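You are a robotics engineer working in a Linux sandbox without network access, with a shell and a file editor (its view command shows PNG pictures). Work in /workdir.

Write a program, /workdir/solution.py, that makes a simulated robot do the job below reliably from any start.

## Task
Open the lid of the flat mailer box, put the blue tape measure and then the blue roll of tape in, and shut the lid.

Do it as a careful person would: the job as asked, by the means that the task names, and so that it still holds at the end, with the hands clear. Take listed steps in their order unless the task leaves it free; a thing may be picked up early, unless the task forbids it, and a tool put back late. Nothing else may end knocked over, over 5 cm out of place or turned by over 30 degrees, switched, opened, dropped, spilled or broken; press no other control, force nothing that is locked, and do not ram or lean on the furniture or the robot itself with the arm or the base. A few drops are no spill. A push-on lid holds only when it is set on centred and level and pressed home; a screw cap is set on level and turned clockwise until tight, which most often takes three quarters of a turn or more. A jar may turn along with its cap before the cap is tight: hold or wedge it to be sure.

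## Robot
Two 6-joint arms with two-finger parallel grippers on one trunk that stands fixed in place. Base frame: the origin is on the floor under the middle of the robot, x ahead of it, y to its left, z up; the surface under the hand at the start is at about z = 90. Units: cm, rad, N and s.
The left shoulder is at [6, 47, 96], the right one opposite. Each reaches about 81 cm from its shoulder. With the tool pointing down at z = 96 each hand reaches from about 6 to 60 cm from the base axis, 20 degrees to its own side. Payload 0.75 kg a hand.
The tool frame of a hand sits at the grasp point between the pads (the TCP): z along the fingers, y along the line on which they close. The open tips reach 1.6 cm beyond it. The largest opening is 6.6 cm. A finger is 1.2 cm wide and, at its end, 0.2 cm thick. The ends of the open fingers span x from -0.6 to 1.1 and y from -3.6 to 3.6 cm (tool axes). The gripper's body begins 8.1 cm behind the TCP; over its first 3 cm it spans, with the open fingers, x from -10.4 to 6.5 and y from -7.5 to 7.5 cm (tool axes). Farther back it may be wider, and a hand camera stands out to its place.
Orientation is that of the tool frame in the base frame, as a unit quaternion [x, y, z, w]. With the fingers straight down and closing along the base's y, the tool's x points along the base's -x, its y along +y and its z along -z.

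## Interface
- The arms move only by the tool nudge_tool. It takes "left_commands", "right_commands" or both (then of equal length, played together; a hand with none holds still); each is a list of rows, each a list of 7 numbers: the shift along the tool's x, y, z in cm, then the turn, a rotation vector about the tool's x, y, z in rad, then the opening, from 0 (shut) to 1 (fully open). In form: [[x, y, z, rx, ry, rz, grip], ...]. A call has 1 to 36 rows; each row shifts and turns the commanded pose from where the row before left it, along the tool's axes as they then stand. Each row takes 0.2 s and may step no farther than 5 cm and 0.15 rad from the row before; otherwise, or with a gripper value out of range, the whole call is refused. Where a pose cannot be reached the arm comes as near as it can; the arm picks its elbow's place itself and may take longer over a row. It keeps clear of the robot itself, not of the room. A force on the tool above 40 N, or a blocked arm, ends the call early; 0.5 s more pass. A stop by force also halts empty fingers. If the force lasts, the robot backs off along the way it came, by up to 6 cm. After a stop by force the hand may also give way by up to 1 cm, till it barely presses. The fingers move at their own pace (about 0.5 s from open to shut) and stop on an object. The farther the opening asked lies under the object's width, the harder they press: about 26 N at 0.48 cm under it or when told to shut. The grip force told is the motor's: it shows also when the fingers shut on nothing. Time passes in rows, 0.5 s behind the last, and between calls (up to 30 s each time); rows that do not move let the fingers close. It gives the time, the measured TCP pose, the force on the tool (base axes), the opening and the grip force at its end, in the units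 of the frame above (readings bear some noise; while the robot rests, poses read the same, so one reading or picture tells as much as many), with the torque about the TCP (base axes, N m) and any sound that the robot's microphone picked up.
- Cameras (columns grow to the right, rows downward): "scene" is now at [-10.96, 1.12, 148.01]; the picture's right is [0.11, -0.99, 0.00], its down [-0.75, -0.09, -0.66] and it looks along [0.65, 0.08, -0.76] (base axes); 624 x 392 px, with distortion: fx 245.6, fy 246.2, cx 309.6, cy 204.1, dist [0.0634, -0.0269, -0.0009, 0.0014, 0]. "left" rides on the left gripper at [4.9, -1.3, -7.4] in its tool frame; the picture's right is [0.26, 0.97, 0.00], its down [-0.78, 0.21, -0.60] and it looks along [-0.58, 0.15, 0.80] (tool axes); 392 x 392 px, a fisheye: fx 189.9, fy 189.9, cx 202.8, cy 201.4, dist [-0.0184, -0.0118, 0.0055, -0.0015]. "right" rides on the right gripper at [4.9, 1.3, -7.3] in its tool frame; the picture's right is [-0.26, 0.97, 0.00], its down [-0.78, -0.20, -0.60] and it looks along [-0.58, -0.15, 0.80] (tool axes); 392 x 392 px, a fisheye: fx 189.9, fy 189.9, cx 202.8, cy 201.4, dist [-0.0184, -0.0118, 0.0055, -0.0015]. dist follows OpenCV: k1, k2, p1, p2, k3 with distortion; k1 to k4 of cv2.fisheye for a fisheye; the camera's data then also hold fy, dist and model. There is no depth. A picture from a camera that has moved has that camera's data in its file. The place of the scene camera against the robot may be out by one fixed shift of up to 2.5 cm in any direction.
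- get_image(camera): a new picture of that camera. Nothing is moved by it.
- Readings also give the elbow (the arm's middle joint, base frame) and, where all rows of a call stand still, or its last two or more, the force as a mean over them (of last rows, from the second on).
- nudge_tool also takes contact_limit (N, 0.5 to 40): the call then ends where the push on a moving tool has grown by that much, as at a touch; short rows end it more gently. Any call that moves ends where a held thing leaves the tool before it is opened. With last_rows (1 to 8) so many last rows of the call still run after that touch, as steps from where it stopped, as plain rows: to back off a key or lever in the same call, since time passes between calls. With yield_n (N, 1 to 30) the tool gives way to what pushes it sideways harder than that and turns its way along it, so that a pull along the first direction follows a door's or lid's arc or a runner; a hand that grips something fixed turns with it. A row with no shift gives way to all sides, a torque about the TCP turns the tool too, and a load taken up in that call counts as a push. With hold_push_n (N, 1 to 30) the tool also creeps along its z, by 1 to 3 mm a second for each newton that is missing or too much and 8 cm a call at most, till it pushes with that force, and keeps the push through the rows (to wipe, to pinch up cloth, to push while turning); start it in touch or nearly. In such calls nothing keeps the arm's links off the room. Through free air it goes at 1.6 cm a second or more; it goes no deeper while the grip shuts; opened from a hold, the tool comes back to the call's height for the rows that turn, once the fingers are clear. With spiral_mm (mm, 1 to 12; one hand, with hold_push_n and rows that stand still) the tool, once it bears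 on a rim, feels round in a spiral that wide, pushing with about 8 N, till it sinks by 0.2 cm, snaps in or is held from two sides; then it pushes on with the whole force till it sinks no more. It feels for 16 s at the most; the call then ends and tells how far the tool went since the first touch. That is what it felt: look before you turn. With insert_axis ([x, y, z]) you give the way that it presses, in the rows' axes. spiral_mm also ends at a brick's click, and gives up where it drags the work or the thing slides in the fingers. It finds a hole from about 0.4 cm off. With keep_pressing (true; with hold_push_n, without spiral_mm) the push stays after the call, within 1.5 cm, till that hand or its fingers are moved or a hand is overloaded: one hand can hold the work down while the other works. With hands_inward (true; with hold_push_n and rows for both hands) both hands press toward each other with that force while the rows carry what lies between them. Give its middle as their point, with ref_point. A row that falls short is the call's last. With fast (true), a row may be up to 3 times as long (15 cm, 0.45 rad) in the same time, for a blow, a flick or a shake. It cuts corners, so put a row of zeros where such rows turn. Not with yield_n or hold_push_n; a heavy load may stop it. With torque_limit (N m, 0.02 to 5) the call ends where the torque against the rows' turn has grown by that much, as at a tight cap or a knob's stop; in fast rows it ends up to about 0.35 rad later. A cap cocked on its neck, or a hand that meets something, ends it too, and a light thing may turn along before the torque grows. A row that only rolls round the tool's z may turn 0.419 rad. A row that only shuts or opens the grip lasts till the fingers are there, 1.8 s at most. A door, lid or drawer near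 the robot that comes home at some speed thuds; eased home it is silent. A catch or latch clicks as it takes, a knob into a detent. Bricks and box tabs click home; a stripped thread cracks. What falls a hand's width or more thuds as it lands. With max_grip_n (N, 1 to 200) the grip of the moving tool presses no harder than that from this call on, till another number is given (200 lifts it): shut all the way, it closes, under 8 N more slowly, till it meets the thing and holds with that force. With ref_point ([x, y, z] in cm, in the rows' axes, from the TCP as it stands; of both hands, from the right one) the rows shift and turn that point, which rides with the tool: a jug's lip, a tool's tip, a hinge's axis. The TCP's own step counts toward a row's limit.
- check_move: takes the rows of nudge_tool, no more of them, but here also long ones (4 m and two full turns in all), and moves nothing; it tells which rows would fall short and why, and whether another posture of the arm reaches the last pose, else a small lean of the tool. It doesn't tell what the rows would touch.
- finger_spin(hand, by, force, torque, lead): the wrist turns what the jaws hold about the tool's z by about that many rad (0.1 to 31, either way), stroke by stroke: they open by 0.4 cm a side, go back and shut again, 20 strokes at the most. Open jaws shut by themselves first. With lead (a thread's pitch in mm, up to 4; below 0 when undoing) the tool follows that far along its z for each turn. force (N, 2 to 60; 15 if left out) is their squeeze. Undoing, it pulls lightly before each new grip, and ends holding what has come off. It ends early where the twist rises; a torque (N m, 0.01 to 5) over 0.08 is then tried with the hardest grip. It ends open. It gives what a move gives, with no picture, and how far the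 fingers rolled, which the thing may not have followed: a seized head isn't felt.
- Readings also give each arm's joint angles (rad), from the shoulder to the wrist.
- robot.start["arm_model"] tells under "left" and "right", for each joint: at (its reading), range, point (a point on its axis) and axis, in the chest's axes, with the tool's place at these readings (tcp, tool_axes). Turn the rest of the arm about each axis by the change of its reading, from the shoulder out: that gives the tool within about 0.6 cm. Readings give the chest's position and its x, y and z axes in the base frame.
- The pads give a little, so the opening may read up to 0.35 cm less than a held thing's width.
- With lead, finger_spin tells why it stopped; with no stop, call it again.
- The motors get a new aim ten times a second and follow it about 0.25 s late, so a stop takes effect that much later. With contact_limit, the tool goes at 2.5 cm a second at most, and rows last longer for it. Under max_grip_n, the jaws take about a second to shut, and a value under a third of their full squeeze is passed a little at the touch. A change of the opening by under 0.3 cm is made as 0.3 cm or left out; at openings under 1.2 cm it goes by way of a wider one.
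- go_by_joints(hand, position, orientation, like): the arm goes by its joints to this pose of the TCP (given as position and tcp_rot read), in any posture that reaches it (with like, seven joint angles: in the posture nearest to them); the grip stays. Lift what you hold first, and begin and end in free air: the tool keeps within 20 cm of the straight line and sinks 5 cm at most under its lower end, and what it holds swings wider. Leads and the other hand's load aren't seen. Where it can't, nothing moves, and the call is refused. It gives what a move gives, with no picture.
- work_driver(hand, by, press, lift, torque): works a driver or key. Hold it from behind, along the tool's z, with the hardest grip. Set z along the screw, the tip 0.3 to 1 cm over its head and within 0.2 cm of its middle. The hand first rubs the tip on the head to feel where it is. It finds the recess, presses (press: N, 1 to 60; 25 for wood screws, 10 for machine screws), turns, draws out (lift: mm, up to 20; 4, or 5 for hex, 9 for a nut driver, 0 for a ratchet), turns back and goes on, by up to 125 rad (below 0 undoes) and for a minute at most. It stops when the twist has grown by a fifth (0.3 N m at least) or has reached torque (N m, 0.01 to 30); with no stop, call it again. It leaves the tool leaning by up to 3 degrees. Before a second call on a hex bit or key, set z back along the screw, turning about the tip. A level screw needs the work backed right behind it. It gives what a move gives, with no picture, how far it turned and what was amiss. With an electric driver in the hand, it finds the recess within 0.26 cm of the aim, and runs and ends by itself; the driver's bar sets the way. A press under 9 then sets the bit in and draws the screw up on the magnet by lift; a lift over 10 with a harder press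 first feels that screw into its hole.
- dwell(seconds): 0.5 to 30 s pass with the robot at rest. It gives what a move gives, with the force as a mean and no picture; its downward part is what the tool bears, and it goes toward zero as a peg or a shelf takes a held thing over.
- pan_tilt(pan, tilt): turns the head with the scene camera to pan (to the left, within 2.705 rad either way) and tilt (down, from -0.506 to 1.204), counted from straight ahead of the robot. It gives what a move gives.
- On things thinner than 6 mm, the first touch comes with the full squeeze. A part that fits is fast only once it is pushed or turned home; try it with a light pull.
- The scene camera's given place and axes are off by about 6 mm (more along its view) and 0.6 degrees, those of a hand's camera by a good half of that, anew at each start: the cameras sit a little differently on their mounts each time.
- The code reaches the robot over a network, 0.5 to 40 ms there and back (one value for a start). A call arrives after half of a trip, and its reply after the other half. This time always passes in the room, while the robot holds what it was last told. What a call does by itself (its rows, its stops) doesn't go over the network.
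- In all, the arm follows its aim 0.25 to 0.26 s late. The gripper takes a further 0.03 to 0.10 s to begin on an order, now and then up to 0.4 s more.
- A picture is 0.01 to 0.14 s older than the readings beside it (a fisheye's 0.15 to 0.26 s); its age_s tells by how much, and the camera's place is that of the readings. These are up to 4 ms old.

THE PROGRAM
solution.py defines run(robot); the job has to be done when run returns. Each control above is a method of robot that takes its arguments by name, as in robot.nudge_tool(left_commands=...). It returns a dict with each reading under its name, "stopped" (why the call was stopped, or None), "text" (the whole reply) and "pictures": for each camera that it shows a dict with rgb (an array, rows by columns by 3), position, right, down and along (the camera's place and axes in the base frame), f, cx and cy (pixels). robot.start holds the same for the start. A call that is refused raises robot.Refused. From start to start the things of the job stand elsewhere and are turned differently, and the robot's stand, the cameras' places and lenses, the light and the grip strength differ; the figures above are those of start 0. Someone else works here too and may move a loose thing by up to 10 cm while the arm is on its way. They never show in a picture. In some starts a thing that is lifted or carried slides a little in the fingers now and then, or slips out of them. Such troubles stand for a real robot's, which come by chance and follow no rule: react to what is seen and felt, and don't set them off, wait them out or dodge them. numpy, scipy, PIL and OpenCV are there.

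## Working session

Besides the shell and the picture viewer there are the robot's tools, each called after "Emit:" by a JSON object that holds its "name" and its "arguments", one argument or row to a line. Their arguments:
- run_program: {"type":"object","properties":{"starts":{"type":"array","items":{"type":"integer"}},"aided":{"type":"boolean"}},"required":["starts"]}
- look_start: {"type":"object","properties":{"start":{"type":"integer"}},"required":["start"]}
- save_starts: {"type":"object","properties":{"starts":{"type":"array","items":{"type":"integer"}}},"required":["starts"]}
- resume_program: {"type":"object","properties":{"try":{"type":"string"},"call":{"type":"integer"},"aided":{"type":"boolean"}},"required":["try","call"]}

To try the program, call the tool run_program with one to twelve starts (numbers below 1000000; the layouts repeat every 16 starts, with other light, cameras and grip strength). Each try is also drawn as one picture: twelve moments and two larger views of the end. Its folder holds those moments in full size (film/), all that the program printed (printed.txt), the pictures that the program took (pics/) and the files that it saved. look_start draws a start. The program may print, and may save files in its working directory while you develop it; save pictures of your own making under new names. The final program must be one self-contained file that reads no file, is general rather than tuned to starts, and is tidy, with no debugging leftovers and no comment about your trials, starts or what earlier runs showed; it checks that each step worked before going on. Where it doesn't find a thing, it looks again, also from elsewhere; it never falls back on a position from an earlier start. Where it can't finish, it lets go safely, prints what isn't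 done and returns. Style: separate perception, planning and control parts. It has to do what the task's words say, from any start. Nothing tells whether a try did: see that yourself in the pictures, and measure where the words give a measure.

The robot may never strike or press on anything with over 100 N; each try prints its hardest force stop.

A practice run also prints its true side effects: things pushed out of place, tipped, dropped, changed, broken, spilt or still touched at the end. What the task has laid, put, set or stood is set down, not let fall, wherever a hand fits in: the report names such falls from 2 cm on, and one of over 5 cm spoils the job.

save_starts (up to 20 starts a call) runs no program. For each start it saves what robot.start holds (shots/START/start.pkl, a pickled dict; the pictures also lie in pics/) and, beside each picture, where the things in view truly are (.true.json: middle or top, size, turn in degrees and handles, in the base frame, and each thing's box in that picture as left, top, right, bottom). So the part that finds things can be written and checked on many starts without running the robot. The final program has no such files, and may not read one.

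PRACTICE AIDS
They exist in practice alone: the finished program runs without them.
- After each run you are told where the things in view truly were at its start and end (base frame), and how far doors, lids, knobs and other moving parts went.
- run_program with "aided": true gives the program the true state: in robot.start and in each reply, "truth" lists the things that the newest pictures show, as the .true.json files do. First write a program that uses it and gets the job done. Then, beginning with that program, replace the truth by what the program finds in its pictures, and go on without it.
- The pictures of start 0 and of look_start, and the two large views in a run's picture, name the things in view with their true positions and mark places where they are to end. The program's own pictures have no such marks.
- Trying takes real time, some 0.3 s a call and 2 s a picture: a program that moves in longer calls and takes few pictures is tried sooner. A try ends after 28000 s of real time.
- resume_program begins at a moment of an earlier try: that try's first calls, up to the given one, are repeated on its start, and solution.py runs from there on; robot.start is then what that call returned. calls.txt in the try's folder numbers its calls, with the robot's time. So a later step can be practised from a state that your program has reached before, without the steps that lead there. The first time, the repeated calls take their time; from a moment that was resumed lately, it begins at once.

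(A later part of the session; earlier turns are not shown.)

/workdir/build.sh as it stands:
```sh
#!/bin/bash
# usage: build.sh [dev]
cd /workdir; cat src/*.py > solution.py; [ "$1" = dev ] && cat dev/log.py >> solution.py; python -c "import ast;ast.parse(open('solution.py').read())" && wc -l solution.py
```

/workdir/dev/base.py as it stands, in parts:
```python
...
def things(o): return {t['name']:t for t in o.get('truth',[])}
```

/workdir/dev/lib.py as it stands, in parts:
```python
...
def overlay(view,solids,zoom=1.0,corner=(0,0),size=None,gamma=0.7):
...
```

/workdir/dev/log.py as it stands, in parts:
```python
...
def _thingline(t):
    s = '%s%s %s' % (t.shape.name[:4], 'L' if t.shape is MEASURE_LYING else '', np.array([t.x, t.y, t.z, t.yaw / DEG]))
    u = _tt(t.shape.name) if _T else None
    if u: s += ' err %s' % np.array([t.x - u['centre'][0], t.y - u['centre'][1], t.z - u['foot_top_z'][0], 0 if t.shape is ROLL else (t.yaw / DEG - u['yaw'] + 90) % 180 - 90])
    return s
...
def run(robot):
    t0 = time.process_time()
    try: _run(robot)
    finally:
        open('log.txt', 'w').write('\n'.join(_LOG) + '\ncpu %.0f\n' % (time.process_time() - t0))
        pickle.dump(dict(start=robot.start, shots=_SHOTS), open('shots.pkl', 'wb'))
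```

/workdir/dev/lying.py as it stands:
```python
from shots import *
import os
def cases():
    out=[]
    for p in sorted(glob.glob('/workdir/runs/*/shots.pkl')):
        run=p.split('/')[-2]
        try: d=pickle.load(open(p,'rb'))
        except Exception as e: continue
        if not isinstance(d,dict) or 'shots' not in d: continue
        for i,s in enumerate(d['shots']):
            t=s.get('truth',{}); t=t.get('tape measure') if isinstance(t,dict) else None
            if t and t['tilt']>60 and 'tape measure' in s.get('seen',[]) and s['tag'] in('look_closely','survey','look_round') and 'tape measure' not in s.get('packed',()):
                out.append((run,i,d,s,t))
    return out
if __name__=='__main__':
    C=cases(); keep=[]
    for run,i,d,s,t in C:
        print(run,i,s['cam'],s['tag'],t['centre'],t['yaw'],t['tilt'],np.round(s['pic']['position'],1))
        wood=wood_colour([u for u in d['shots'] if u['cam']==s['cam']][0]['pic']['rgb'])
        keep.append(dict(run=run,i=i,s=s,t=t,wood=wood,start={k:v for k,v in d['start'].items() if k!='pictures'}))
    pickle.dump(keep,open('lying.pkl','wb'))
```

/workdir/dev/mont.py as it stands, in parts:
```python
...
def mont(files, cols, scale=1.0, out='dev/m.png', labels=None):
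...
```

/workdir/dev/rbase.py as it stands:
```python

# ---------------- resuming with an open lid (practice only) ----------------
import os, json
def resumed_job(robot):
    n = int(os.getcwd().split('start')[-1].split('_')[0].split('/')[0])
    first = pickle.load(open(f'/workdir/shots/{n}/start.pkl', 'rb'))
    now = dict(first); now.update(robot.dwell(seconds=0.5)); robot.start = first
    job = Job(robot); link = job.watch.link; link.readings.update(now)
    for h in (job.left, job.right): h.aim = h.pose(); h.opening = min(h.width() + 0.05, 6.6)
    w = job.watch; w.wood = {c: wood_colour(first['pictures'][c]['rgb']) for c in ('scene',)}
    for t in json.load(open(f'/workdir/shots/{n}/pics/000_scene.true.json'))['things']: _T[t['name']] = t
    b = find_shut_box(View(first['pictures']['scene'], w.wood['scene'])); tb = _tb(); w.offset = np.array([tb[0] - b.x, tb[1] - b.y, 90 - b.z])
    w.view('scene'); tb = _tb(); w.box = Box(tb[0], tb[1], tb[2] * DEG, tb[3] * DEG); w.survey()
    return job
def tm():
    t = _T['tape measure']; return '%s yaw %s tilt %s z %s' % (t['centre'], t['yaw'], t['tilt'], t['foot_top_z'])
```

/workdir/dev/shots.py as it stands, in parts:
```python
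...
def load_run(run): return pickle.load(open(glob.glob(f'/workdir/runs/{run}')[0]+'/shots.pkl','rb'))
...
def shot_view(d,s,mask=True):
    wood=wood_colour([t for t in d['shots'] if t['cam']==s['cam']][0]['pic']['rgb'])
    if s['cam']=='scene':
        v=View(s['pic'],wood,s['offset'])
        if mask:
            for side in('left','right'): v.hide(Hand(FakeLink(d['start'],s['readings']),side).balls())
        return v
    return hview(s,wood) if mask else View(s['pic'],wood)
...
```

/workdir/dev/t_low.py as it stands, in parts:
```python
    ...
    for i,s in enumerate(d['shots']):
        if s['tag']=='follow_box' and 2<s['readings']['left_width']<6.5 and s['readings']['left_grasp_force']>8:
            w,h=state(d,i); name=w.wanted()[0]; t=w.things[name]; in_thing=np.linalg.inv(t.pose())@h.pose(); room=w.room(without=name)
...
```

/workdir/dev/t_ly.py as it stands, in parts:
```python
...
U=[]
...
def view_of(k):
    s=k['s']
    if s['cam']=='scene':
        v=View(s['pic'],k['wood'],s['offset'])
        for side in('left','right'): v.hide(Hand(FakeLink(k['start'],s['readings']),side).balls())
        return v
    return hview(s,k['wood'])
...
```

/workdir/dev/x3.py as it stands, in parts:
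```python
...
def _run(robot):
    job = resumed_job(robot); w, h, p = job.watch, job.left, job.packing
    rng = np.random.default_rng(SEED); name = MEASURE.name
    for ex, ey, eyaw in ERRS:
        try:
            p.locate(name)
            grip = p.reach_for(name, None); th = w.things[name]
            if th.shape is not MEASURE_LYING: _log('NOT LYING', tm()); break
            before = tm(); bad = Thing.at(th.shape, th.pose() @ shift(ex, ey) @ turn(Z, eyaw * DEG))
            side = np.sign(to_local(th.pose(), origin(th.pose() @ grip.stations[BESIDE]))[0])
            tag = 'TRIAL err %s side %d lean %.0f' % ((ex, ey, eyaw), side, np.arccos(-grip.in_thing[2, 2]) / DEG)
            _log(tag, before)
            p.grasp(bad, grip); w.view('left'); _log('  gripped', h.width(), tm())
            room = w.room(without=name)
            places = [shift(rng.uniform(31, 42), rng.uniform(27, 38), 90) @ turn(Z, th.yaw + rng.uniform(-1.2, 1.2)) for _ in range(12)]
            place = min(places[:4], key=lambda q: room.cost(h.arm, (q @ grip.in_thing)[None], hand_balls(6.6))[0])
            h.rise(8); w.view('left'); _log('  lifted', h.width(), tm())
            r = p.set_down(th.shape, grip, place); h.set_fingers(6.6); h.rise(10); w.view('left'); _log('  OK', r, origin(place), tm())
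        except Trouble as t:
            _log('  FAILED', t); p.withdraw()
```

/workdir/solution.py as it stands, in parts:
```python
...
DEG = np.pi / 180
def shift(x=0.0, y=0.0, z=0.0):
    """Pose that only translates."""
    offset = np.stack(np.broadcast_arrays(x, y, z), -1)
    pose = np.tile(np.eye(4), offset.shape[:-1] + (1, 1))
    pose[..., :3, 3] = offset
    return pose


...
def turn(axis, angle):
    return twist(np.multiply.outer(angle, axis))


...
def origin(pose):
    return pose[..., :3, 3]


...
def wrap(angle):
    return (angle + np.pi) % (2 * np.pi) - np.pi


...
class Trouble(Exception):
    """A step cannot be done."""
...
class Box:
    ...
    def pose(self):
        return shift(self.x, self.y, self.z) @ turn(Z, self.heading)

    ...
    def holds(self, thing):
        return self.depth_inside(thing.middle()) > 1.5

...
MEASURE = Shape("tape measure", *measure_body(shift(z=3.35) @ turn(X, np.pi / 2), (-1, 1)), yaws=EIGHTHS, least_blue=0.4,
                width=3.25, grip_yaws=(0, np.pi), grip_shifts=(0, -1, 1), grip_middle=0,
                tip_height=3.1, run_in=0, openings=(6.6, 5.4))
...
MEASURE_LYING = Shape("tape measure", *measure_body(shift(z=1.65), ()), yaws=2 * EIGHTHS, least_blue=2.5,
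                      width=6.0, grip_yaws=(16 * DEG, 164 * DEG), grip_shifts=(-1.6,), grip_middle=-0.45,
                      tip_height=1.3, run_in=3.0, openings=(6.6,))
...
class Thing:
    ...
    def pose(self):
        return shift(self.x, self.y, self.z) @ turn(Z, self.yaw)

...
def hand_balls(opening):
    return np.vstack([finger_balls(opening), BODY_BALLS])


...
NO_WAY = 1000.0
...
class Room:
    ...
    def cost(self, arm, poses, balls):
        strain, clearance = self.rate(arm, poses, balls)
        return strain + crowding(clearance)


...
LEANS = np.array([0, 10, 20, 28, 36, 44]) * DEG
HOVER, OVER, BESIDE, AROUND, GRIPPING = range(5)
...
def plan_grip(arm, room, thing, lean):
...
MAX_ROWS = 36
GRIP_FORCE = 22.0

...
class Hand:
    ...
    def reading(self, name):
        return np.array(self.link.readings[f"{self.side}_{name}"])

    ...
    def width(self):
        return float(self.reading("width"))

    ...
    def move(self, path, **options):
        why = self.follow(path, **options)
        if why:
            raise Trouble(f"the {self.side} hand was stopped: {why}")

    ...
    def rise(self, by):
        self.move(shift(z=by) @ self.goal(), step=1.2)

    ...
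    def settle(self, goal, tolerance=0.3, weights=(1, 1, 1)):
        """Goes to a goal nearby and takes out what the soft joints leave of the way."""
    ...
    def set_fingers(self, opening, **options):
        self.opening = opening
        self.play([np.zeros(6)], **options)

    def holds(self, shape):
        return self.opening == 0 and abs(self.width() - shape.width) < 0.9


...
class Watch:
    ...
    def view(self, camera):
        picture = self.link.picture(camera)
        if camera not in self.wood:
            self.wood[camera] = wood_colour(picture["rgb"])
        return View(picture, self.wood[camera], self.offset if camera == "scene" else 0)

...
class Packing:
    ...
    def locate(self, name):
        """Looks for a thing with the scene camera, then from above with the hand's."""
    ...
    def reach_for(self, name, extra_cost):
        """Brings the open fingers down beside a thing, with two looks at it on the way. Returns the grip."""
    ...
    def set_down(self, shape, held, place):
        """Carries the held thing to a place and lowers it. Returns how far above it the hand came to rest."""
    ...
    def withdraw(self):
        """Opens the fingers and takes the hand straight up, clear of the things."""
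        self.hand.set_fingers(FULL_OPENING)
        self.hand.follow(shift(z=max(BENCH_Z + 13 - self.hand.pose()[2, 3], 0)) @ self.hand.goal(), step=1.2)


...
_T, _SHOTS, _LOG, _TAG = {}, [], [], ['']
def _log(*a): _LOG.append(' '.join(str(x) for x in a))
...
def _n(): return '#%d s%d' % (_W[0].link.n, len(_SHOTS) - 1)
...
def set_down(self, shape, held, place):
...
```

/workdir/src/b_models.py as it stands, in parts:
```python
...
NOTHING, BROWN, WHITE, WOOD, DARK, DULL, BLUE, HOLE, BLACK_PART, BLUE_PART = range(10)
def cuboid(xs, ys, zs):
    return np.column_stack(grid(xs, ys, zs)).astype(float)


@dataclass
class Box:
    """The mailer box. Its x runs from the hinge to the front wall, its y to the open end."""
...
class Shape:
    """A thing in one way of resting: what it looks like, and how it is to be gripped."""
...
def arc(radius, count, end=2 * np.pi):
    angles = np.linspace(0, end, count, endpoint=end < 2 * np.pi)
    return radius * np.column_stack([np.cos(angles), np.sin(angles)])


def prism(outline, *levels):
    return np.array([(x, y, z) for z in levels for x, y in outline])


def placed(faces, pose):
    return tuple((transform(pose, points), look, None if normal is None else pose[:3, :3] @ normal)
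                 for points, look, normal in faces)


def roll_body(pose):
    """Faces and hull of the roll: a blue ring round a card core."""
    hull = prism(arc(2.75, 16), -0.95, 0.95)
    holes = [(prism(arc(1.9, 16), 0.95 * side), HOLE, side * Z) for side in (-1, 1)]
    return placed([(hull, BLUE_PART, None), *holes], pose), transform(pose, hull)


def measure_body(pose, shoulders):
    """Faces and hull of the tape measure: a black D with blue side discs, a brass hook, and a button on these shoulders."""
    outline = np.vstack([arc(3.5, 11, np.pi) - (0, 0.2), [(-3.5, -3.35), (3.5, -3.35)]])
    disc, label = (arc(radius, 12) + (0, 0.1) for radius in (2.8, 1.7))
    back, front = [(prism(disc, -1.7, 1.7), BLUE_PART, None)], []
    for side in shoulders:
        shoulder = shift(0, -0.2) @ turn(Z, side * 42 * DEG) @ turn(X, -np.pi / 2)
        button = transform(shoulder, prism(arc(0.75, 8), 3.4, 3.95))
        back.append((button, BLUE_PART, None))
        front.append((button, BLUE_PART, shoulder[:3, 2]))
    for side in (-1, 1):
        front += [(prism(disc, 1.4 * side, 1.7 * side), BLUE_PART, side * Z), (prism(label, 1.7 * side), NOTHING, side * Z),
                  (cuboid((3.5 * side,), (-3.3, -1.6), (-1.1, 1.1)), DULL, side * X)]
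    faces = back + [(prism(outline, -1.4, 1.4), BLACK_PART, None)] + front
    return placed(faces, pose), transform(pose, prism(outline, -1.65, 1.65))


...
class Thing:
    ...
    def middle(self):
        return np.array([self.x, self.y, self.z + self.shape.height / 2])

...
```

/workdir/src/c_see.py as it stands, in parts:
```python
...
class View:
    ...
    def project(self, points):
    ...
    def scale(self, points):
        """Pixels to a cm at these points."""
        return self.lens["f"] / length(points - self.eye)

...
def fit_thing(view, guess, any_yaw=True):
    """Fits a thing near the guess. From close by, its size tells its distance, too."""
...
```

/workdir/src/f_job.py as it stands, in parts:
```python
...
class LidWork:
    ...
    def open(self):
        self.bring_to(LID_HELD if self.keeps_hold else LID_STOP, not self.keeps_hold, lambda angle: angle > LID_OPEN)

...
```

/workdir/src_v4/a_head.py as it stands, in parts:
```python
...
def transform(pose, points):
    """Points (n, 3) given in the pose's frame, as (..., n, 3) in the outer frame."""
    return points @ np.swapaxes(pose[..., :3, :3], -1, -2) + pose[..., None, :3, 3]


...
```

```bash
cd /workdir/dev && python shots.py 035_start97 33 34 40 41 >/dev/null; python - <<'E'
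from shots import *
d=load_run('035_start97'); ims=[];lab=[]
for i in (21,26,33,40,47,52):
    s=d['shots'][i]; v=shot_view(d,s,False); t=s['truth']['tape measure']; c=np.array(t['centre']); sc=v.scale(c); z=380/(17*sc)
    ims.append(overlay(v,[],z,v.project(c)-8.5*sc,(380,380))); lab.append('s%d yaw %d'%(i,t['yaw']))
d=load_run('032_start308')
for i in (9,25,44,49,56,63):
    s=d['shots'][i]; v=shot_view(d,s,False); t=s['truth']['tape measure']; c=np.array(t['centre']); sc=v.scale(c); z=380/(17*sc)
    ims.append(overlay(v,[],z,v.project(c)-8.5*sc,(380,380))); lab.append('308 s%d yaw %d'%(i,t['yaw']))
mont(ims,4,1.0,'m0.png',lab)
E
grep -v " box \[\|close\|survey\|lower True" ../runs/032_start308/log.txt | cut -c1-140 | head -70
```

```text
  FAILED the tape measure is not where it was
#13 s5 fingers 6.6 6.6 at [33.6 35.6 95.9] lean 20
TRIAL err (0, 0, 0) side -1 lean 20 [30.2, 25.4, 91.6] yaw -65.0 tilt 90 z [90.0, 93.2]
#33 s9 fingers 0 6.4 at [29.3 26.4 93.2] lean 20
  gripped 6.4 [30.3, 25.3, 91.6] yaw -65.0 tilt 90 z [90.0, 93.2]
  lifted 6.38 [29.9, 25.5, 98.0] yaw -66.0 tilt 91 z [96.2, 99.7]
#44 s11 touch_down [-0.1  0.1 -0.4] aim [ 0.   0.  -1.9] [ 7.   2.2 25.7]
#45 s11 fingers 6.6 6.6 at [38.3 31.8 92.8] lean 20
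  OK -0.3997303509156893 [38. 30. 90.] [37.3, 30.4, 91.6] yaw -129.0 tilt 90 z [90.0, 93.2]
TRIAL err (0, 0.5, 0) side -1 lean 20 [37.3, 30.4, 91.6] yaw -129.0 tilt 90 z [90.0, 93.2]
#74 s18 fingers 0 6.1 at [38.2 31.6 92.3] lean 20
  gripped 6.1 [37.4, 29.5, 91.6] yaw -124.0 tilt 90 z [90.0, 93.2]
  lifted 6.1 [37.1, 29.5, 98.5] yaw -124.0 tilt 92 z [96.8, 100.3]
#86 s20 touch_down [ 0.2 -0.2 -0.7] aim [ 0.   0.  -1.9] [-2.8  0.9 17.9]
#87 s20 fingers 6.6 6.6 at [35.1 37.7 92.5] lean 21
  OK -0.6797303509156905 [36.3 36.8 90. ] [36.6, 35.9, 91.6] yaw -64.0 tilt 90 z [90.0, 93.2]
TRIAL err (0, -0.5, 0) side -1 lean 20 [36.6, 35.9, 91.6] yaw -64.0 tilt 90 z [90.0, 93.2]
#108 s25 fingers 0 6.25 at [35.3 36.9 92.8] lean 20
  gripped 6.25 [36.6, 35.3, 91.6] yaw -67.0 tilt 90 z [90.0, 93.2]
  lifted 6.25 [36.1, 35.4, 97.9] yaw -68.0 tilt 92 z [96.2, 99.7]
#120 s27 touch_down [ 0.3 -0.2 -0.4] aim [ 0.   0.  -1.9] [-2.   2.2 23.8]
#121 s27 fingers 6.6 6.6 at [34.8 38.4 92.8] lean 22
  OK -0.43973035091569557 [35.8 37.5 90. ] [36.1, 36.7, 91.6] yaw -67.0 tilt 90 z [90.0, 93.2]
TRIAL err (0.5, 0, 6) side -1 lean 20 [36.1, 36.7, 91.6] yaw -67.0 tilt 90 z [90.0, 93.2]
#142 s32 fingers 0 6.45 at [35.4 37.4 92.8] lean 21
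  gripped 6.45 [36.5, 36.2, 91.6] yaw -67.0 tilt 90 z [90.0, 93.2]
  lifted 6.45 [35.9, 36.3, 97.8] yaw -67.0 tilt 92 z [96.1, 99.6]
#153 s34 touch_down [ 0.1 -0.1 -0.2] aim [-0.  -0.  -1.2] [-3.5  1.2 16.9]
#154 s34 fingers 6.6 6.6 at [30.  35.7 93. ] lean 22
  OK -0.2297303509156876 [31.4 35.1 90. ] [31.4, 34.6, 91.6] yaw -53.0 tilt 90 z [90.0, 93.2]
TRIAL err (-0.5, 0, -6) side -1 lean 20 [31.4, 34.6, 91.6] yaw -53.0 tilt 90 z [90.0, 93.2]
#172 s39 fingers 0 6.17 at [30.  36.1 93. ] lean 21
  gripped 6.17 [31.6, 34.7, 91.6] yaw -53.0 tilt 90 z [90.0, 93.2]
  #174 STOP stopped in row 7 (left hand): the held thing left the tool; the commanded pose is now the measured one 
  FAILED the left hand was stopped: stopped in row 7 (left hand): the held thing left the tool; the commanded pose is now the measured one
#175 s40 fingers 6.6 6.6 at [29.9 36.1 99.5] lean 19
TRIAL err (0, 0.4, -6) side -1 lean 10 [30.8, 35.0, 91.6] yaw -56.0 tilt 90 z [90.0, 93.2]
#196 s44 fingers 0 6.25 at [30.3 36.2 92.8] lean 10
  gripped 6.25 [31.5, 35.1, 91.6] yaw -54.0 tilt 90 z [90.0, 93.2]
  #198 STOP stopped in row 7 (left hand): the held thing left the tool; the commanded pose is now the measured one 
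  FAILED the left hand was stopped: stopped in row 7 (left hand): the held thing left the tool; the commanded pose is now the measured one
#199 s45 fingers 6.6 6.6 at [29.9 36.3 98.9] lean 9
TRIAL err (0, -0.4, 6) side -1 lean 10 [30.7, 35.3, 91.6] yaw -50.0 tilt 90 z [90.0, 93.2]
#220 s49 fingers 0 6.28 at [29.3 35.6 93. ] lean 11
  gripped 6.28 [30.8, 34.9, 91.6] yaw -52.0 tilt 90 z [90.0, 93.2]
  lifted 6.28 [30.5, 34.8, 98.2] yaw -52.0 tilt 91 z [96.5, 100.0]
#230 s51 touch_down [ 0.3 -0.1 -0.1] aim [ 0.   0.  -1.2] [ 2.5 -1.9 18.6]
#231 s51 fingers 6.6 6.6 at [39.6 31.1 93. ] lean 11
  OK -0.07670540025316086 [40.6 32.2 90. ] [41.2, 32.2, 91.6] yaw -3.0 tilt 90 z [90.0, 93.2]
TRIAL err (-0.4, -0.4, 0) side -1 lean 20 [41.2, 32.2, 91.6] yaw -3.0 tilt 90 z [90.0, 93.2]
#249 s56 fingers 0 6.17 at [39.3 31.1 93. ] lean 20
  gripped 6.17 [41.4, 32.0, 91.6] yaw -2.0 tilt 90 z [90.0, 93.2]
  lifted 6.17 [41.2, 32.0, 97.5] yaw -2.0 tilt 89 z [95.7, 99.3]
#259 s58 touch_down [ 0.4 -0.  -0.2] aim [-0.   0.  -1.2] [ 1.3 -2.5 17.9]
#260 s58 fingers 6.6 6.6 at [40.7 34.8 93. ] lean 21
  OK -0.16973035091568534 [41.9 35.6 90. ] [42.8, 35.6, 91.6] yaw -4.0 tilt 90 z [90.0, 93.2]
TRIAL err (0.4, 0.4, 0) side -1 lean 20 [42.8, 35.6, 91.6] yaw -4.0 tilt 90 z [90.0, 93.2]
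#278 s63 fingers 0 6.47 at [41.8 35.2 93.1] lean 20
  gripped 6.47 [43.1, 35.8, 91.6] yaw -1.0 tilt 90 z [90.0, 93.2]
  lifted 6.47 [42.9, 35.8, 97.4] yaw -1.0 tilt 89 z [95.6, 99.2]
#288 s65 touch_down [ 0.5 -0.1 -0.2] aim [ 0.   0.  -1.2] [-1.1 -0.7 24.5]
#289 s65 fingers 6.6 6.6 at [30.6 31.6 93. ] lean 22
  OK -0.15973035091569443 [31.8 32.2 90. ] [32.0, 32.3, 91.6] yaw -12.0 tilt 90 z [90.0, 93.2]
TRIAL err (0, 0, 0) side -1 lean 20 [32.0, 32.3, 91.6] yaw -12.0 tilt 90 z [90.0, 93.2]
#306 s70 fingers 0 6.42 at [30.7 31.7 93.2] lean 21
  gripped 6.42 [32.3, 32.2, 91.6] yaw -11.0 tilt 90 z [90.0, 93.2]
  lifted 6.42 [31.9, 32.3, 98.1] yaw -11.0 tilt 89 z [96.3, 99.9]
#316 s72 touch_down [ 0.5 -0.1  0.1] aim [ 0.   0.  -1.2] [-1.3  0.5 19.7]
#317 s72 fingers 6.6 6.6 at [37.6 31.3 93.2] lean 22
  OK 0.05026964908431353 [38.7 30.6 90. ] [38.7, 30.4, 91.6] yaw -55.0 tilt 90 z [90.0, 93.2]
```

View /workdir/dev/m0.png

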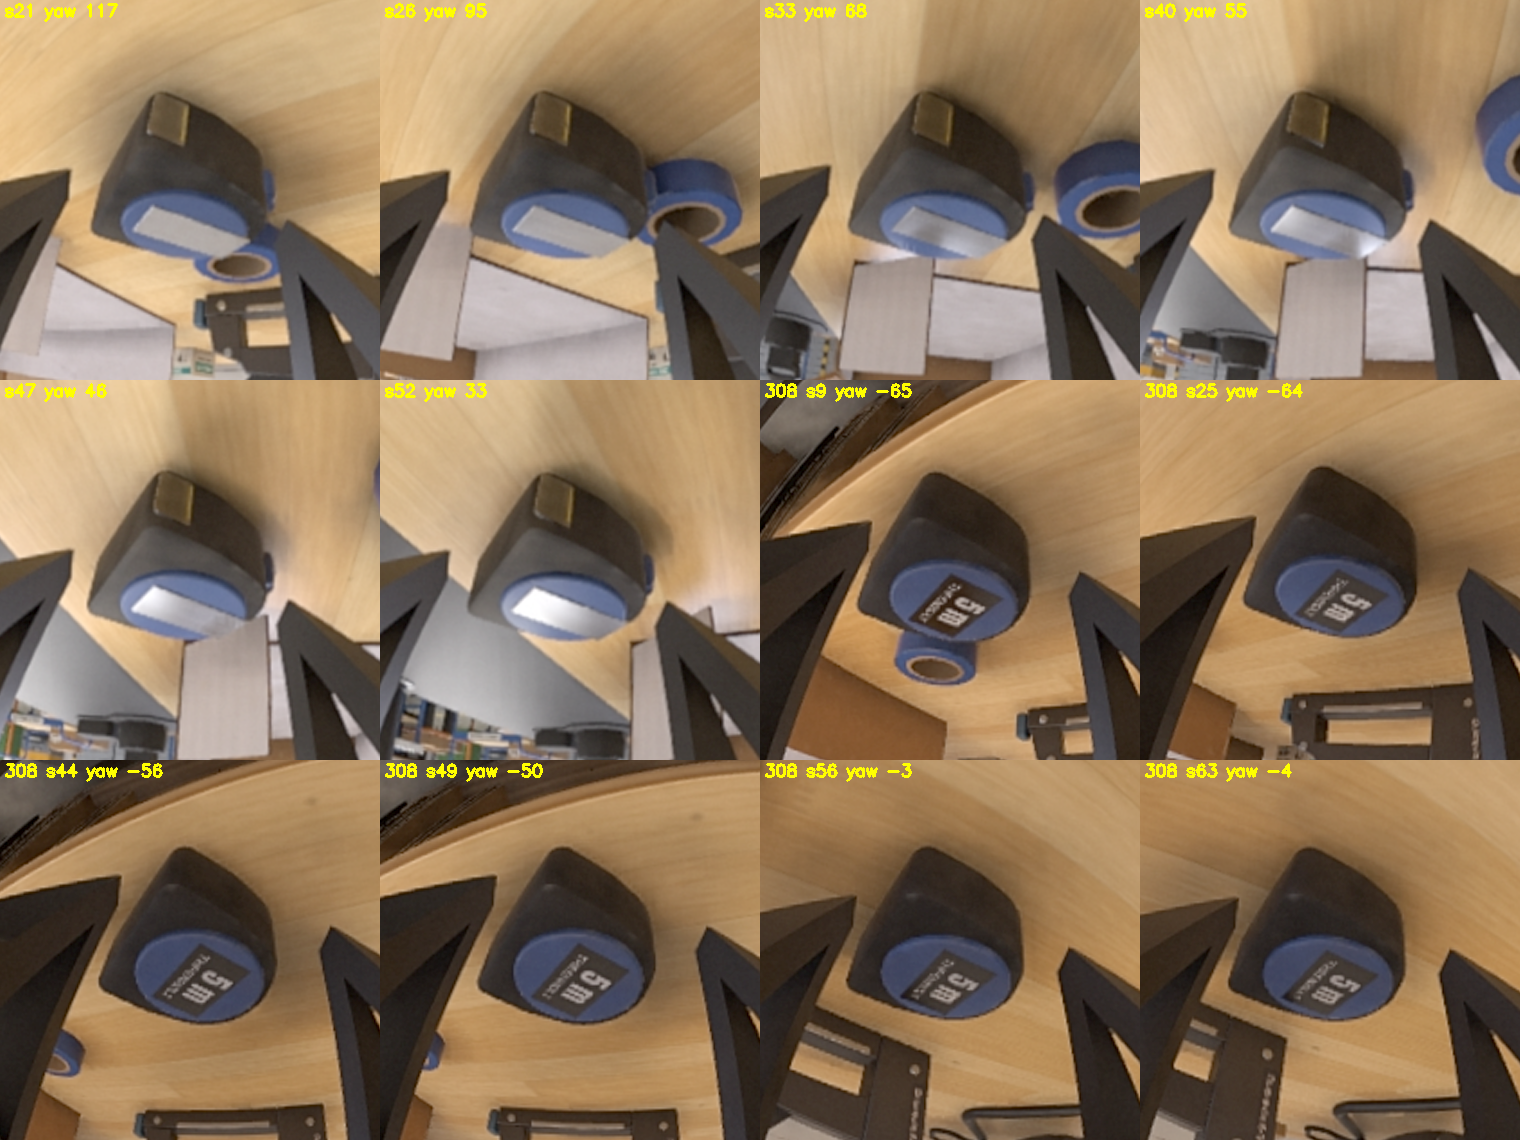

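```bash
cd /workdir && cat > dev/x4.py <<'E'
def _setshape(**k):
    for a, b in k.items(): object.__setattr__(MEASURE_LYING, a, b)
def plan_transfer(arm, room, box, thing, extra):
    gs = [plan_grip(arm, room, thing, lean) for lean in _LEANS[0]]
    g = min(gs, key=lambda g: g.cost)
    if g.cost >= NO_WAY: raise Trouble('no grip')
    return g
_LEANS = [LEANS]
def _run(robot):
    job = resumed_job(robot); w, h, p = job.watch, job.left, job.packing
    rng = np.random.default_rng(0); name = MEASURE.name
    for k, (side, skew, depth, mid, tip, lean, force) in enumerate(TRIALS):
        _setshape(grip_yaws=((skew if side < 0 else 180 - skew) * DEG,), grip_shifts=(depth,), grip_middle=mid, tip_height=tip)
        _LEANS[0] = np.array([lean * DEG]); globals()['GRIP_FORCE'] = force
        try:
            p.locate(name)
            if w.things[name].shape is MEASURE_LYING and _T['tape measure']['tilt'] > 60:
                w.things[name] = replace(w.things[name], yaw=(_T['tape measure']['yaw'] + FLIP) * DEG)
            grip = p.reach_for(name, None); th = w.things[name]
            if th.shape is not MEASURE_LYING: _log('NOT LYING', tm()); break
            _log('TRIAL', TRIALS[k], tm())
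            hand = h; st = th.pose() @ grip.stations
            hand.settle(st[BESIDE], 0.4); hand.move(st[AROUND], step=0.75); hand.settle(st[GRIPPING], 0.25); w.view('left'); _log('  around', _n(), tm())
            hand.set_fingers(0, max_grip_n=force); w.view('left'); _log('  gripped', h.width(), h.reading('grasp_force'), tm())
            if not hand.holds(th.shape): raise Trouble('closed')
            held = shift(z=th.z - 90) @ grip.in_thing
            room = w.room(without=name)
            for dz in (1.5, 2.5):
                h.rise(dz); w.view('left'); _log('  lifted', h.width(), tm())
            nxt = TRIALS[(k + 1) % len(TRIALS)][0]
            goal_yaw = (-20 if nxt < 0 else 160) * DEG
            places = [shift(rng.uniform(31, 38), rng.uniform(34, 44), 90) @ turn(Z, goal_yaw + rng.uniform(-.5, .5)) for _ in range(12)]
            places += [shift(*origin(q)) @ turn(Z, th.yaw + wrap(goal_yaw - th.yaw) * f) for q in places[:3] for f in (0.7, 0.4, 0)]
            costs = [room.cost(h.arm, (q @ held)[None], hand_balls(6.6))[0] + 5 * abs(wrap(np.arctan2(q[1, 0], q[0, 0]) - goal_yaw)) for q in places]
            place = places[int(np.argmin(costs))]
            r = p.set_down(th.shape, held, place); h.set_fingers(6.6); h.rise(10); w.view('left'); _log('  OK %.1f' % r, origin(place), tm())
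        except Trouble as t:
            _log('  FAILED', str(t)[-80:]); p.withdraw()
E
cat > dev/mkx4.sh <<'E'
cd /workdir; ./build.sh dev; cat dev/rbase.py dev/x4.py >> solution.py; echo "$1" >> solution.py
E
bash dev/mkx4.sh "FLIP=180; TRIALS=[(-1,16,-1.6,-.45,1.3,28,22),(1,16,-1.6,-.45,1.3,10,22),(1,16,-1.6,-.45,1.3,20,22),(1,16,-1.6,-.45,1.3,28,22),(1,16,-1.6,-.45,1.3,20,22),(-1,16,-1.6,-.45,1.3,20,22),(-1,8,-1.6,-.3,1.3,20,22),(-1,16,-1.1,-.3,1.3,20,22),(-1,8,-1.1,-.3,1.3,20,22),(-1,16,-1.6,-.45,0.5,20,22)]"
```

```text
1666 solution.py
```

Emit:
{"name": "resume_program", "arguments": {
  "try": "035_start97",
  "call": 54,
  "aided": true
}}

```text
start 97: the program ran to its end; ended at 709 s after 300 calls; force stops 0; side effects: none; picture: runs/037_start97/film.png
truly, at the start (base frame, cm): white-lined mailer box lid middle [42.8, -4.5, 99.0], turned to -0.0 degrees (shut 0.0, open 150.0); tape measure middle [33.9, 31.7, 93.3], turned 115.0 degrees; white-lined mailer box middle [42.8, -4.5, 94.4], turned 87.0 degrees; insulating tape roll middle [43.9, 31.7, 90.9], turned -40.0 degrees; staple gun lever middle [54.8, 35.6, 103.2], turned to -0.0 degrees (shut 0.0, open 22.0); cable reel fourth socket flap middle [56.8, 64.4, 106.4], turned to 0.0 degrees (shut 0.0, open 95.0); cable reel first socket flap middle [60.4, 60.3, 109.6], turned to 0.0 degrees (shut 0.0, open 95.0); tape gun middle [42.6, -69.9, 93.3], turned -86.0 degrees; staple gun middle [54.5, 33.6, 96.1], turned -99.0 degrees; tape gun tape roll middle [49.8, -63.8, 92.8], turned to 0.1 degrees (shut 0.0, open 360.0); white-lined mailer box end flap middle [32.4, 19.4, 94.6], turned to 43.0 degrees (shut 0.0, open 120.0); cable reel third socket flap middle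 [58.8, 62.0, 100.9], turned to -0.0 degrees (shut 0.0, open 95.0); cable reel second socket flap middle [62.5, 58.0, 104.1], turned to -0.0 degrees (shut 0.0, open 95.0); tape gun pressure roller middle [47.0, -75.3, 93.6], turned to -0.0 degrees (shut 0.0, open 360.0); tape gun middle [63.8, -48.6, 93.3], turned -112.0 degrees; staple gun magazine slider middle [52.9, 23.4, 91.6], slid to 0.0 (shut 0.0, open 9.0)
truly, at the end (base frame, cm): white-lined mailer box lid middle [17.0, -2.1, 106.2], turned to 150.0 degrees (shut 0.0, open 150.0); tape measure middle [36.8, 32.8, 91.6], turned 52.0 degrees; white-lined mailer box middle [43.9, -4.8, 94.4], turned 84.0 degrees; insulating tape roll middle [44.2, 31.6, 90.9], turned -36.0 degrees; staple gun lever middle [54.8, 35.6, 103.2], turned to -0.0 degrees (shut 0.0, open 22.0); white-lined mailer box end flap middle [34.5, 19.7, 94.6], turned to 46.6 degrees (shut 0.0, open 120.0); staple gun middle [54.5, 33.6, 96.1], turned -99.0 degrees; staple gun magazine slider middle [52.9, 23.4, 91.6], slid to 0.0 (shut 0.0, open 9.0); marker cap middle [42.8, -86.0, 91.0], turned -84.0 degrees; sachet middle [42.8, -94.5, 90.8]; cable reel second socket flap middle [62.5, 58.0, 104.1], turned to -0.0 degrees (shut 0.0, open 95.0); cable reel third socket flap middle [58.8, 62.0, 100.9], turned to -0.0 degrees (shut 0.0, open 95.0); tape gun middle [42.6, -69.9, 93.3], turned -86.0 degrees; cable reel first socket flap middle [60.4, 60.3, 109.6], turned to 0.0 degrees (shut 0.0, open 95.0); cable reel fourth socket flap middle [56.8, 64.4, 106.4], turned to 0.0 degrees (shut 0.0, open 95.0); tape gun pressure roller middle [47.0, -75.3, 93.6], turned to -0.0 degrees (shut 0.0, open 360.0)
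truly, parts that move: white-lined mailer box lid turns from 0 (shut) to 150 (open) degrees: -0 at the start, -0 to 150 on the way, 150 at the end; staple gun lever turns from 0 (shut) to 22 (open) degrees: -0 at the start, -0 to -0 on the way, -0 at the end; cable reel fourth socket flap turns from 0 (shut) to 95 (open) degrees: 0 at the start, 0 to 0 on the way, 0 at the end; cable reel first socket flap turns from 0 (shut) to 95 (open) degrees: 0 at the start, 0 to 0 on the way, 0 at the end; tape gun tape roll turns from 0 (shut) to 360 (open) degrees: 0.1 at the start, 0.1 to 0.1 on the way, 0.1 at the end; white-lined mailer box end flap turns from 0 (shut) to 120 (open) degrees: 43 at the start, 43 to 46.6 on the way, 46.6 at the end; cable reel third socket flap turns from 0 (shut) to 95 (open) degrees: -0 at the start, -0 to -0 on the way, -0 at the end; cable reel second socket flap turns from 0 (shut) to 95 (open) degrees: -0 at the start, -0 to -0 on the way, -0 at the end
```

```bash
cd /workdir && grep "^TRIAL\|^  [a-zA-Z]\|NOT" runs/037_start97/log.txt | cut -c1-150
```

```text
TRIAL (-1, 16, -1.6, -0.45, 1.3, 28, 22) [36.4, 32.9, 91.6] yaw 117.0 tilt 90 z [90.0, 93.2]
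  around #21 s6 [36.8, 32.0, 91.6] yaw 109.0 tilt 90 z [90.0, 93.2]
  gripped 6.14 18.8 [36.8, 31.9, 91.6] yaw 110.0 tilt 90 z [90.0, 93.2]
  FAILED  hand): the held thing left the tool; the commanded pose is now the measured one
TRIAL (1, 16, -1.6, -0.45, 1.3, 10, 22) [38.2, 30.5, 91.6] yaw 96.0 tilt 90 z [90.0, 93.2]
  around #44 s12 [37.7, 31.1, 91.6] yaw 101.0 tilt 90 z [90.0, 93.2]
  gripped 6.42 20.0 [37.8, 31.1, 91.6] yaw 101.0 tilt 90 z [90.0, 93.3]
  lifted 6.42 [37.8, 31.2, 92.8] yaw 101.0 tilt 90 z [91.2, 94.4]
  lifted 6.42 [37.9, 31.1, 95.3] yaw 101.0 tilt 90 z [93.6, 96.9]
  OK -0.3 [32.2 42.6 90. ] [32.6, 42.7, 91.6] yaw -17.0 tilt 90 z [90.0, 93.2]
TRIAL (1, 16, -1.6, -0.45, 1.3, 20, 22) [29.5, 47.7, 91.6] yaw -15.0 tilt 90 z [90.0, 93.2]
  around #86 s23 [29.6, 47.8, 91.6] yaw -14.0 tilt 90 z [90.0, 93.2]
  gripped 6.47 19.7 [29.7, 47.9, 91.6] yaw -14.0 tilt 90 z [90.0, 93.2]
  lifted 6.46 [29.2, 47.8, 92.0] yaw -14.0 tilt 89 z [90.2, 93.7]
  lifted 6.46 [29.3, 47.8, 94.5] yaw -14.0 tilt 89 z [92.7, 96.2]
  OK -0.0 [33.4 35.5 90. ] [33.6, 35.5, 91.6] yaw -26.0 tilt 90 z [90.0, 93.2]
TRIAL (1, 16, -1.6, -0.45, 1.3, 28, 22) [33.6, 35.5, 91.6] yaw -26.0 tilt 90 z [90.0, 93.2]
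  around #122 s32 [33.7, 35.6, 91.6] yaw -25.0 tilt 90 z [90.0, 93.2]
  gripped 6.38 19.3 [33.9, 35.6, 91.6] yaw -25.0 tilt 90 z [90.0, 93.2]
  lifted 6.38 [33.3, 35.7, 91.7] yaw -26.0 tilt 89 z [90.0, 93.4]
  lifted 6.38 [33.3, 35.7, 94.1] yaw -25.0 tilt 89 z [92.4, 95.8]
  OK 0.1 [34.1 43.5 90. ] [34.4, 43.4, 91.6] yaw -26.0 tilt 90 z [90.0, 93.2]
TRIAL (1, 16, -1.6, -0.45, 1.3, 20, 22) [34.4, 43.4, 91.6] yaw -26.0 tilt 90 z [90.0, 93.2]
  around #156 s41 [34.7, 43.5, 91.6] yaw -25.0 tilt 90 z [90.0, 93.2]
  gripped 6.46 19.0 [34.7, 43.6, 91.6] yaw -25.0 tilt 90 z [90.0, 93.2]
  lifted 6.46 [34.3, 43.5, 91.9] yaw -25.0 tilt 89 z [90.1, 93.6]
  lifted 6.46 [34.4, 43.6, 94.3] yaw -25.0 tilt 89 z [92.5, 96.0]
  OK -0.2 [35.2 42.5 90. ] [34.9, 41.8, 91.6] yaw 136.0 tilt 90 z [90.0, 93.2]
TRIAL (-1, 16, -1.6, -0.45, 1.3, 20, 22) [34.9, 41.8, 91.6] yaw 136.0 tilt 90 z [90.0, 93.2]
  around #193 s50 [35.6, 41.0, 91.6] yaw 128.0 tilt 90 z [90.0, 93.2]
  gripped 0.0 10.8 [38.6, 39.4, 91.6] yaw 109.0 tilt 90 z [90.0, 93.2]
  FAILED closed
TRIAL (-1, 8, -1.6, -0.3, 1.3, 20, 22) [38.6, 39.4, 91.6] yaw 109.0 tilt 90 z [90.0, 93.2]
  around #215 s56 [38.6, 38.3, 91.6] yaw 100.0 tilt 90 z [90.0, 93.2]
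  gripped 6.05 18.8 [38.6, 38.2, 91.6] yaw 100.0 tilt 90 z [90.0, 93.2]
  lifted 6.04 [38.3, 38.3, 91.8] yaw 99.0 tilt 92 z [89.9, 93.7]
  FAILED  hand): the held thing left the tool; the commanded pose is now the measured one
TRIAL (-1, 16, -1.1, -0.3, 1.3, 20, 22) [38.6, 37.9, 91.6] yaw 91.0 tilt 90 z [90.0, 93.2]
  around #242 s63 [38.5, 36.6, 91.6] yaw 81.0 tilt 90 z [90.0, 93.2]
  gripped 6.12 19.1 [38.7, 36.4, 91.6] yaw 84.0 tilt 90 z [90.0, 93.2]
  lifted 6.1 [38.4, 36.5, 91.8] yaw 84.0 tilt 93 z [89.9, 93.7]
  FAILED  hand): the held thing left the tool; the commanded pose is now the measured one
TRIAL (-1, 8, -1.1, -0.3, 1.3, 20, 22) [38.6, 36.0, 91.6] yaw 80.0 tilt 90 z [90.0, 93.2]
  around #268 s70 [38.1, 35.0, 91.6] yaw 70.0 tilt 90 z [90.0, 93.2]
  gripped 6.38 19.4 [38.2, 34.9, 91.6] yaw 70.0 tilt 90 z [90.0, 93.2]
  lifted 6.37 [37.8, 35.0, 91.9] yaw 70.0 tilt 93 z [89.9, 93.9]
  FAILED  hand): the held thing left the tool; the commanded pose is now the measured one
TRIAL (-1, 16, -1.6, -0.45, 0.5, 20, 22) [37.9, 34.6, 91.6] yaw 65.0 tilt 90 z [90.0, 93.2]
  around #292 s77 [37.3, 33.7, 91.6] yaw 57.0 tilt 90 z [90.0, 93.2]
  gripped 6.3 19.3 [37.4, 33.7, 91.6] yaw 56.0 tilt 90 z [90.0, 93.2]
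  lifted 6.3 [36.8, 33.8, 91.7] yaw 56.0 tilt 92 z [90.0, 93.4]
  FAILED  hand): the held thing left the tool; the commanded pose is now the measured one
```

```bash
cd /workdir && python - <<'E'
p='/workdir/src/b_models.py'; s=open(p).read()
old=s[s.index("def measure_body("):s.index("@dataclass\nclass Thing:")]
new='''def measure_body(pose, ends):
    """Faces and hull of the tape measure: a black D with blue side discs, and a blue button and a brass hook at these ends."""
    outline = np.vstack([arc(3.5, 11, np.pi) - (0, 0.2), [(-3.5, -3.35), (3.5, -3.35)]])
    disc, label = (arc(radius, 12) + (0, 0.1) for radius in (2.8, 1.7))
    back, front = [(prism(disc, -1.7, 1.7), BLUE_PART, None)], []
    for end in ends:
        shoulder = shift(0, -0.2) @ turn(Z, -end * 42 * DEG) @ turn(X, -np.pi / 2)
        button = transform(shoulder, prism(arc(0.75, 8), 3.4, 3.95))
        back.append((button, BLUE_PART, None))
        front += [(button, BLUE_PART, shoulder[:3, 2]), (cuboid((3.5 * end,), (-3.3, -1.6), (-1.1, 1.1)), DULL, end * X)]
    for side in (-1, 1):
        front += [(prism(disc, 1.4 * side, 1.7 * side), BLUE_PART, side * Z), (prism(label, 1.7 * side), NOTHING, side * Z)]
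    faces = back + [(prism(outline, -1.4, 1.4), BLACK_PART, None)] + front
    return placed(faces, pose), transform(pose, prism(outline, -1.65, 1.65))


def lying_measure(button_end):
    """On its side it is wider than the open fingers. They slide in askew, till they wedge its base and its plain shoulder."""
    return Shape("tape measure", *measure_body(shift(z=1.65), (button_end,)), yaws=2 * EIGHTHS, least_blue=2.5,
                 width=6.0, grip_yaws=((90 - 74 * button_end) * DEG,), grip_shifts=(-1.6,), grip_middle=-0.45,
                 tip_height=1.3, run_in=3.0, openings=(6.6,))


EIGHTHS = np.arange(-4, 4) * np.pi / 8
ROLL = Shape("roll of tape", *roll_body(shift(z=0.95)), yaws=np.zeros(1), least_blue=2.0,
             width=5.5, grip_yaws=np.arange(24) * 15 * DEG, grip_shifts=(0.0,), grip_middle=0,
             tip_height=0.45, run_in=2.2, openings=(6.6,))
MEASURE = Shape("tape measure", *measure_body(shift(z=3.35) @ turn(X, np.pi / 2), (-1, 1)), yaws=EIGHTHS, least_blue=0.4,
                width=3.25, grip_yaws=(0, np.pi), grip_shifts=(0, -1, 1), grip_middle=0,
                tip_height=3.1, run_in=0, openings=(6.6, 5.4))
SHAPES = (MEASURE, lying_measure(1), ROLL, lying_measure(-1))


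'''
s=s.replace(old,new); open(p,'w').write(s)
E
cd dev; cat >> lib.py <<'E'
if 'MEASURE_LYING' not in globals(): MEASURE_LYING=SHAPES[1]
E
sed -i "s/'L' if t.shape is MEASURE_LYING else ''/'_L_M'[SHAPES.index(t.shape)].strip('_')/" log.py
cat > t_ly3.py <<'E'
exec(open('t_ly.py').read().split("if __name__")[0])
FLIP=eval(open('flip.txt').read())
def two(j):
    k=U[j]; t=k['t']; v=view_of(k); y=(t['yaw']+FLIP.get(k['run'][4:],0))*DEG; rng=np.random.default_rng(j)
    true=3 if k['run'][4:] in('start97','start98') else 1
    xy=np.array(t['centre'][:2])+rng.normal(size=2)*.5; y0=rng.uniform(-3,3)
    R=[fit_thing(v,Thing(SHAPES[q],*xy,y0)) for q in (true,4-true)]
    b=max(R,key=lambda r:r.score)
    th=b.thing; sc=v.scale(th.middle()); z=300/(12*sc); c=v.project(th.middle())-6*sc
    return [r.score for r in R],[wrap(r.thing.yaw-y)/DEG for r in R],overlay(v,[th],z,c,(300,300)),R[0].in_sight
J=[j for j,k in enumerate(U) if k['s']['cam']!='scene']
with mp.Pool(2) as p: R=p.map(two,J)
ok=[i for i,r in enumerate(R) if r[3]>0.5]; R=[R[i] for i in ok]; J=[J[i] for i in ok]
S=np.array([r[0] for r in R]); Y_=np.array([r[1] for r in R]); m=S[:,0]-S[:,1]
print('true side wins',(m>0).sum(),'of',len(m),'margins',np.percentile(m,[5,10,25,50,75]),'yaw err >10:',(np.abs(Y_[:,0])>10).sum(),'rms',np.sqrt(np.mean(Y_[np.abs(Y_[:,0])<25,0]**2)))
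o=np.argsort(m)[:15]
for i in o: print(U[J[i]]['run'],U[J[i]]['i'],S[i],Y_[i].round())
mont([R[i][2] for i in o],5,1.0,'m0.png',['%s s%d %.1f'%(U[J[i]]['run'][9:],U[J[i]]['i'],m[i]) for i in o])
E
python - <<'E'
s=open('lying.py').read()
open('lying.py','w').write(s.replace("if t and t['tilt']>60","if run[:3] not in('035','037') and t and t['tilt']>60") if '035' not in s else s)
E
python t_ly3.py
```

```text
true side wins 82 of 87 margins [0.   0.2  0.58 0.98 1.98] yaw err >10: 3 rms 4.62911582188416
033_start105 24 [28.84 30.87] [ 21. -91.]
029_start308 19 [43.77 44.2 ] [-2.  0.]
033_start97 29 [37.28 37.59] [-0.  6.]
033_start105 26 [31.88 32.09] [  5. -88.]
015_start12 4 [34.56 34.56] [1. 1.]
029_start308 12 [49.03 49.02] [-0.  0.]
030_start308 2 [47.7  47.65] [ 1. -2.]
029_start308 18 [47.01 46.87] [-1. -1.]
030_start308 9 [34.77 34.59] [-1. -1.]
029_start308 2 [48.94 48.72] [0. 0.]
030_start308 8 [36.81 36.57] [0. 1.]
029_start308 7 [40.22 39.98] [ 2. -2.]
030_start308 5 [44.19 43.95] [-0. -1.]
031_start308 23 [34.41 34.17] [-13. -14.]
033_start97 33 [30.45 30.13] [ 7. 96.]
```

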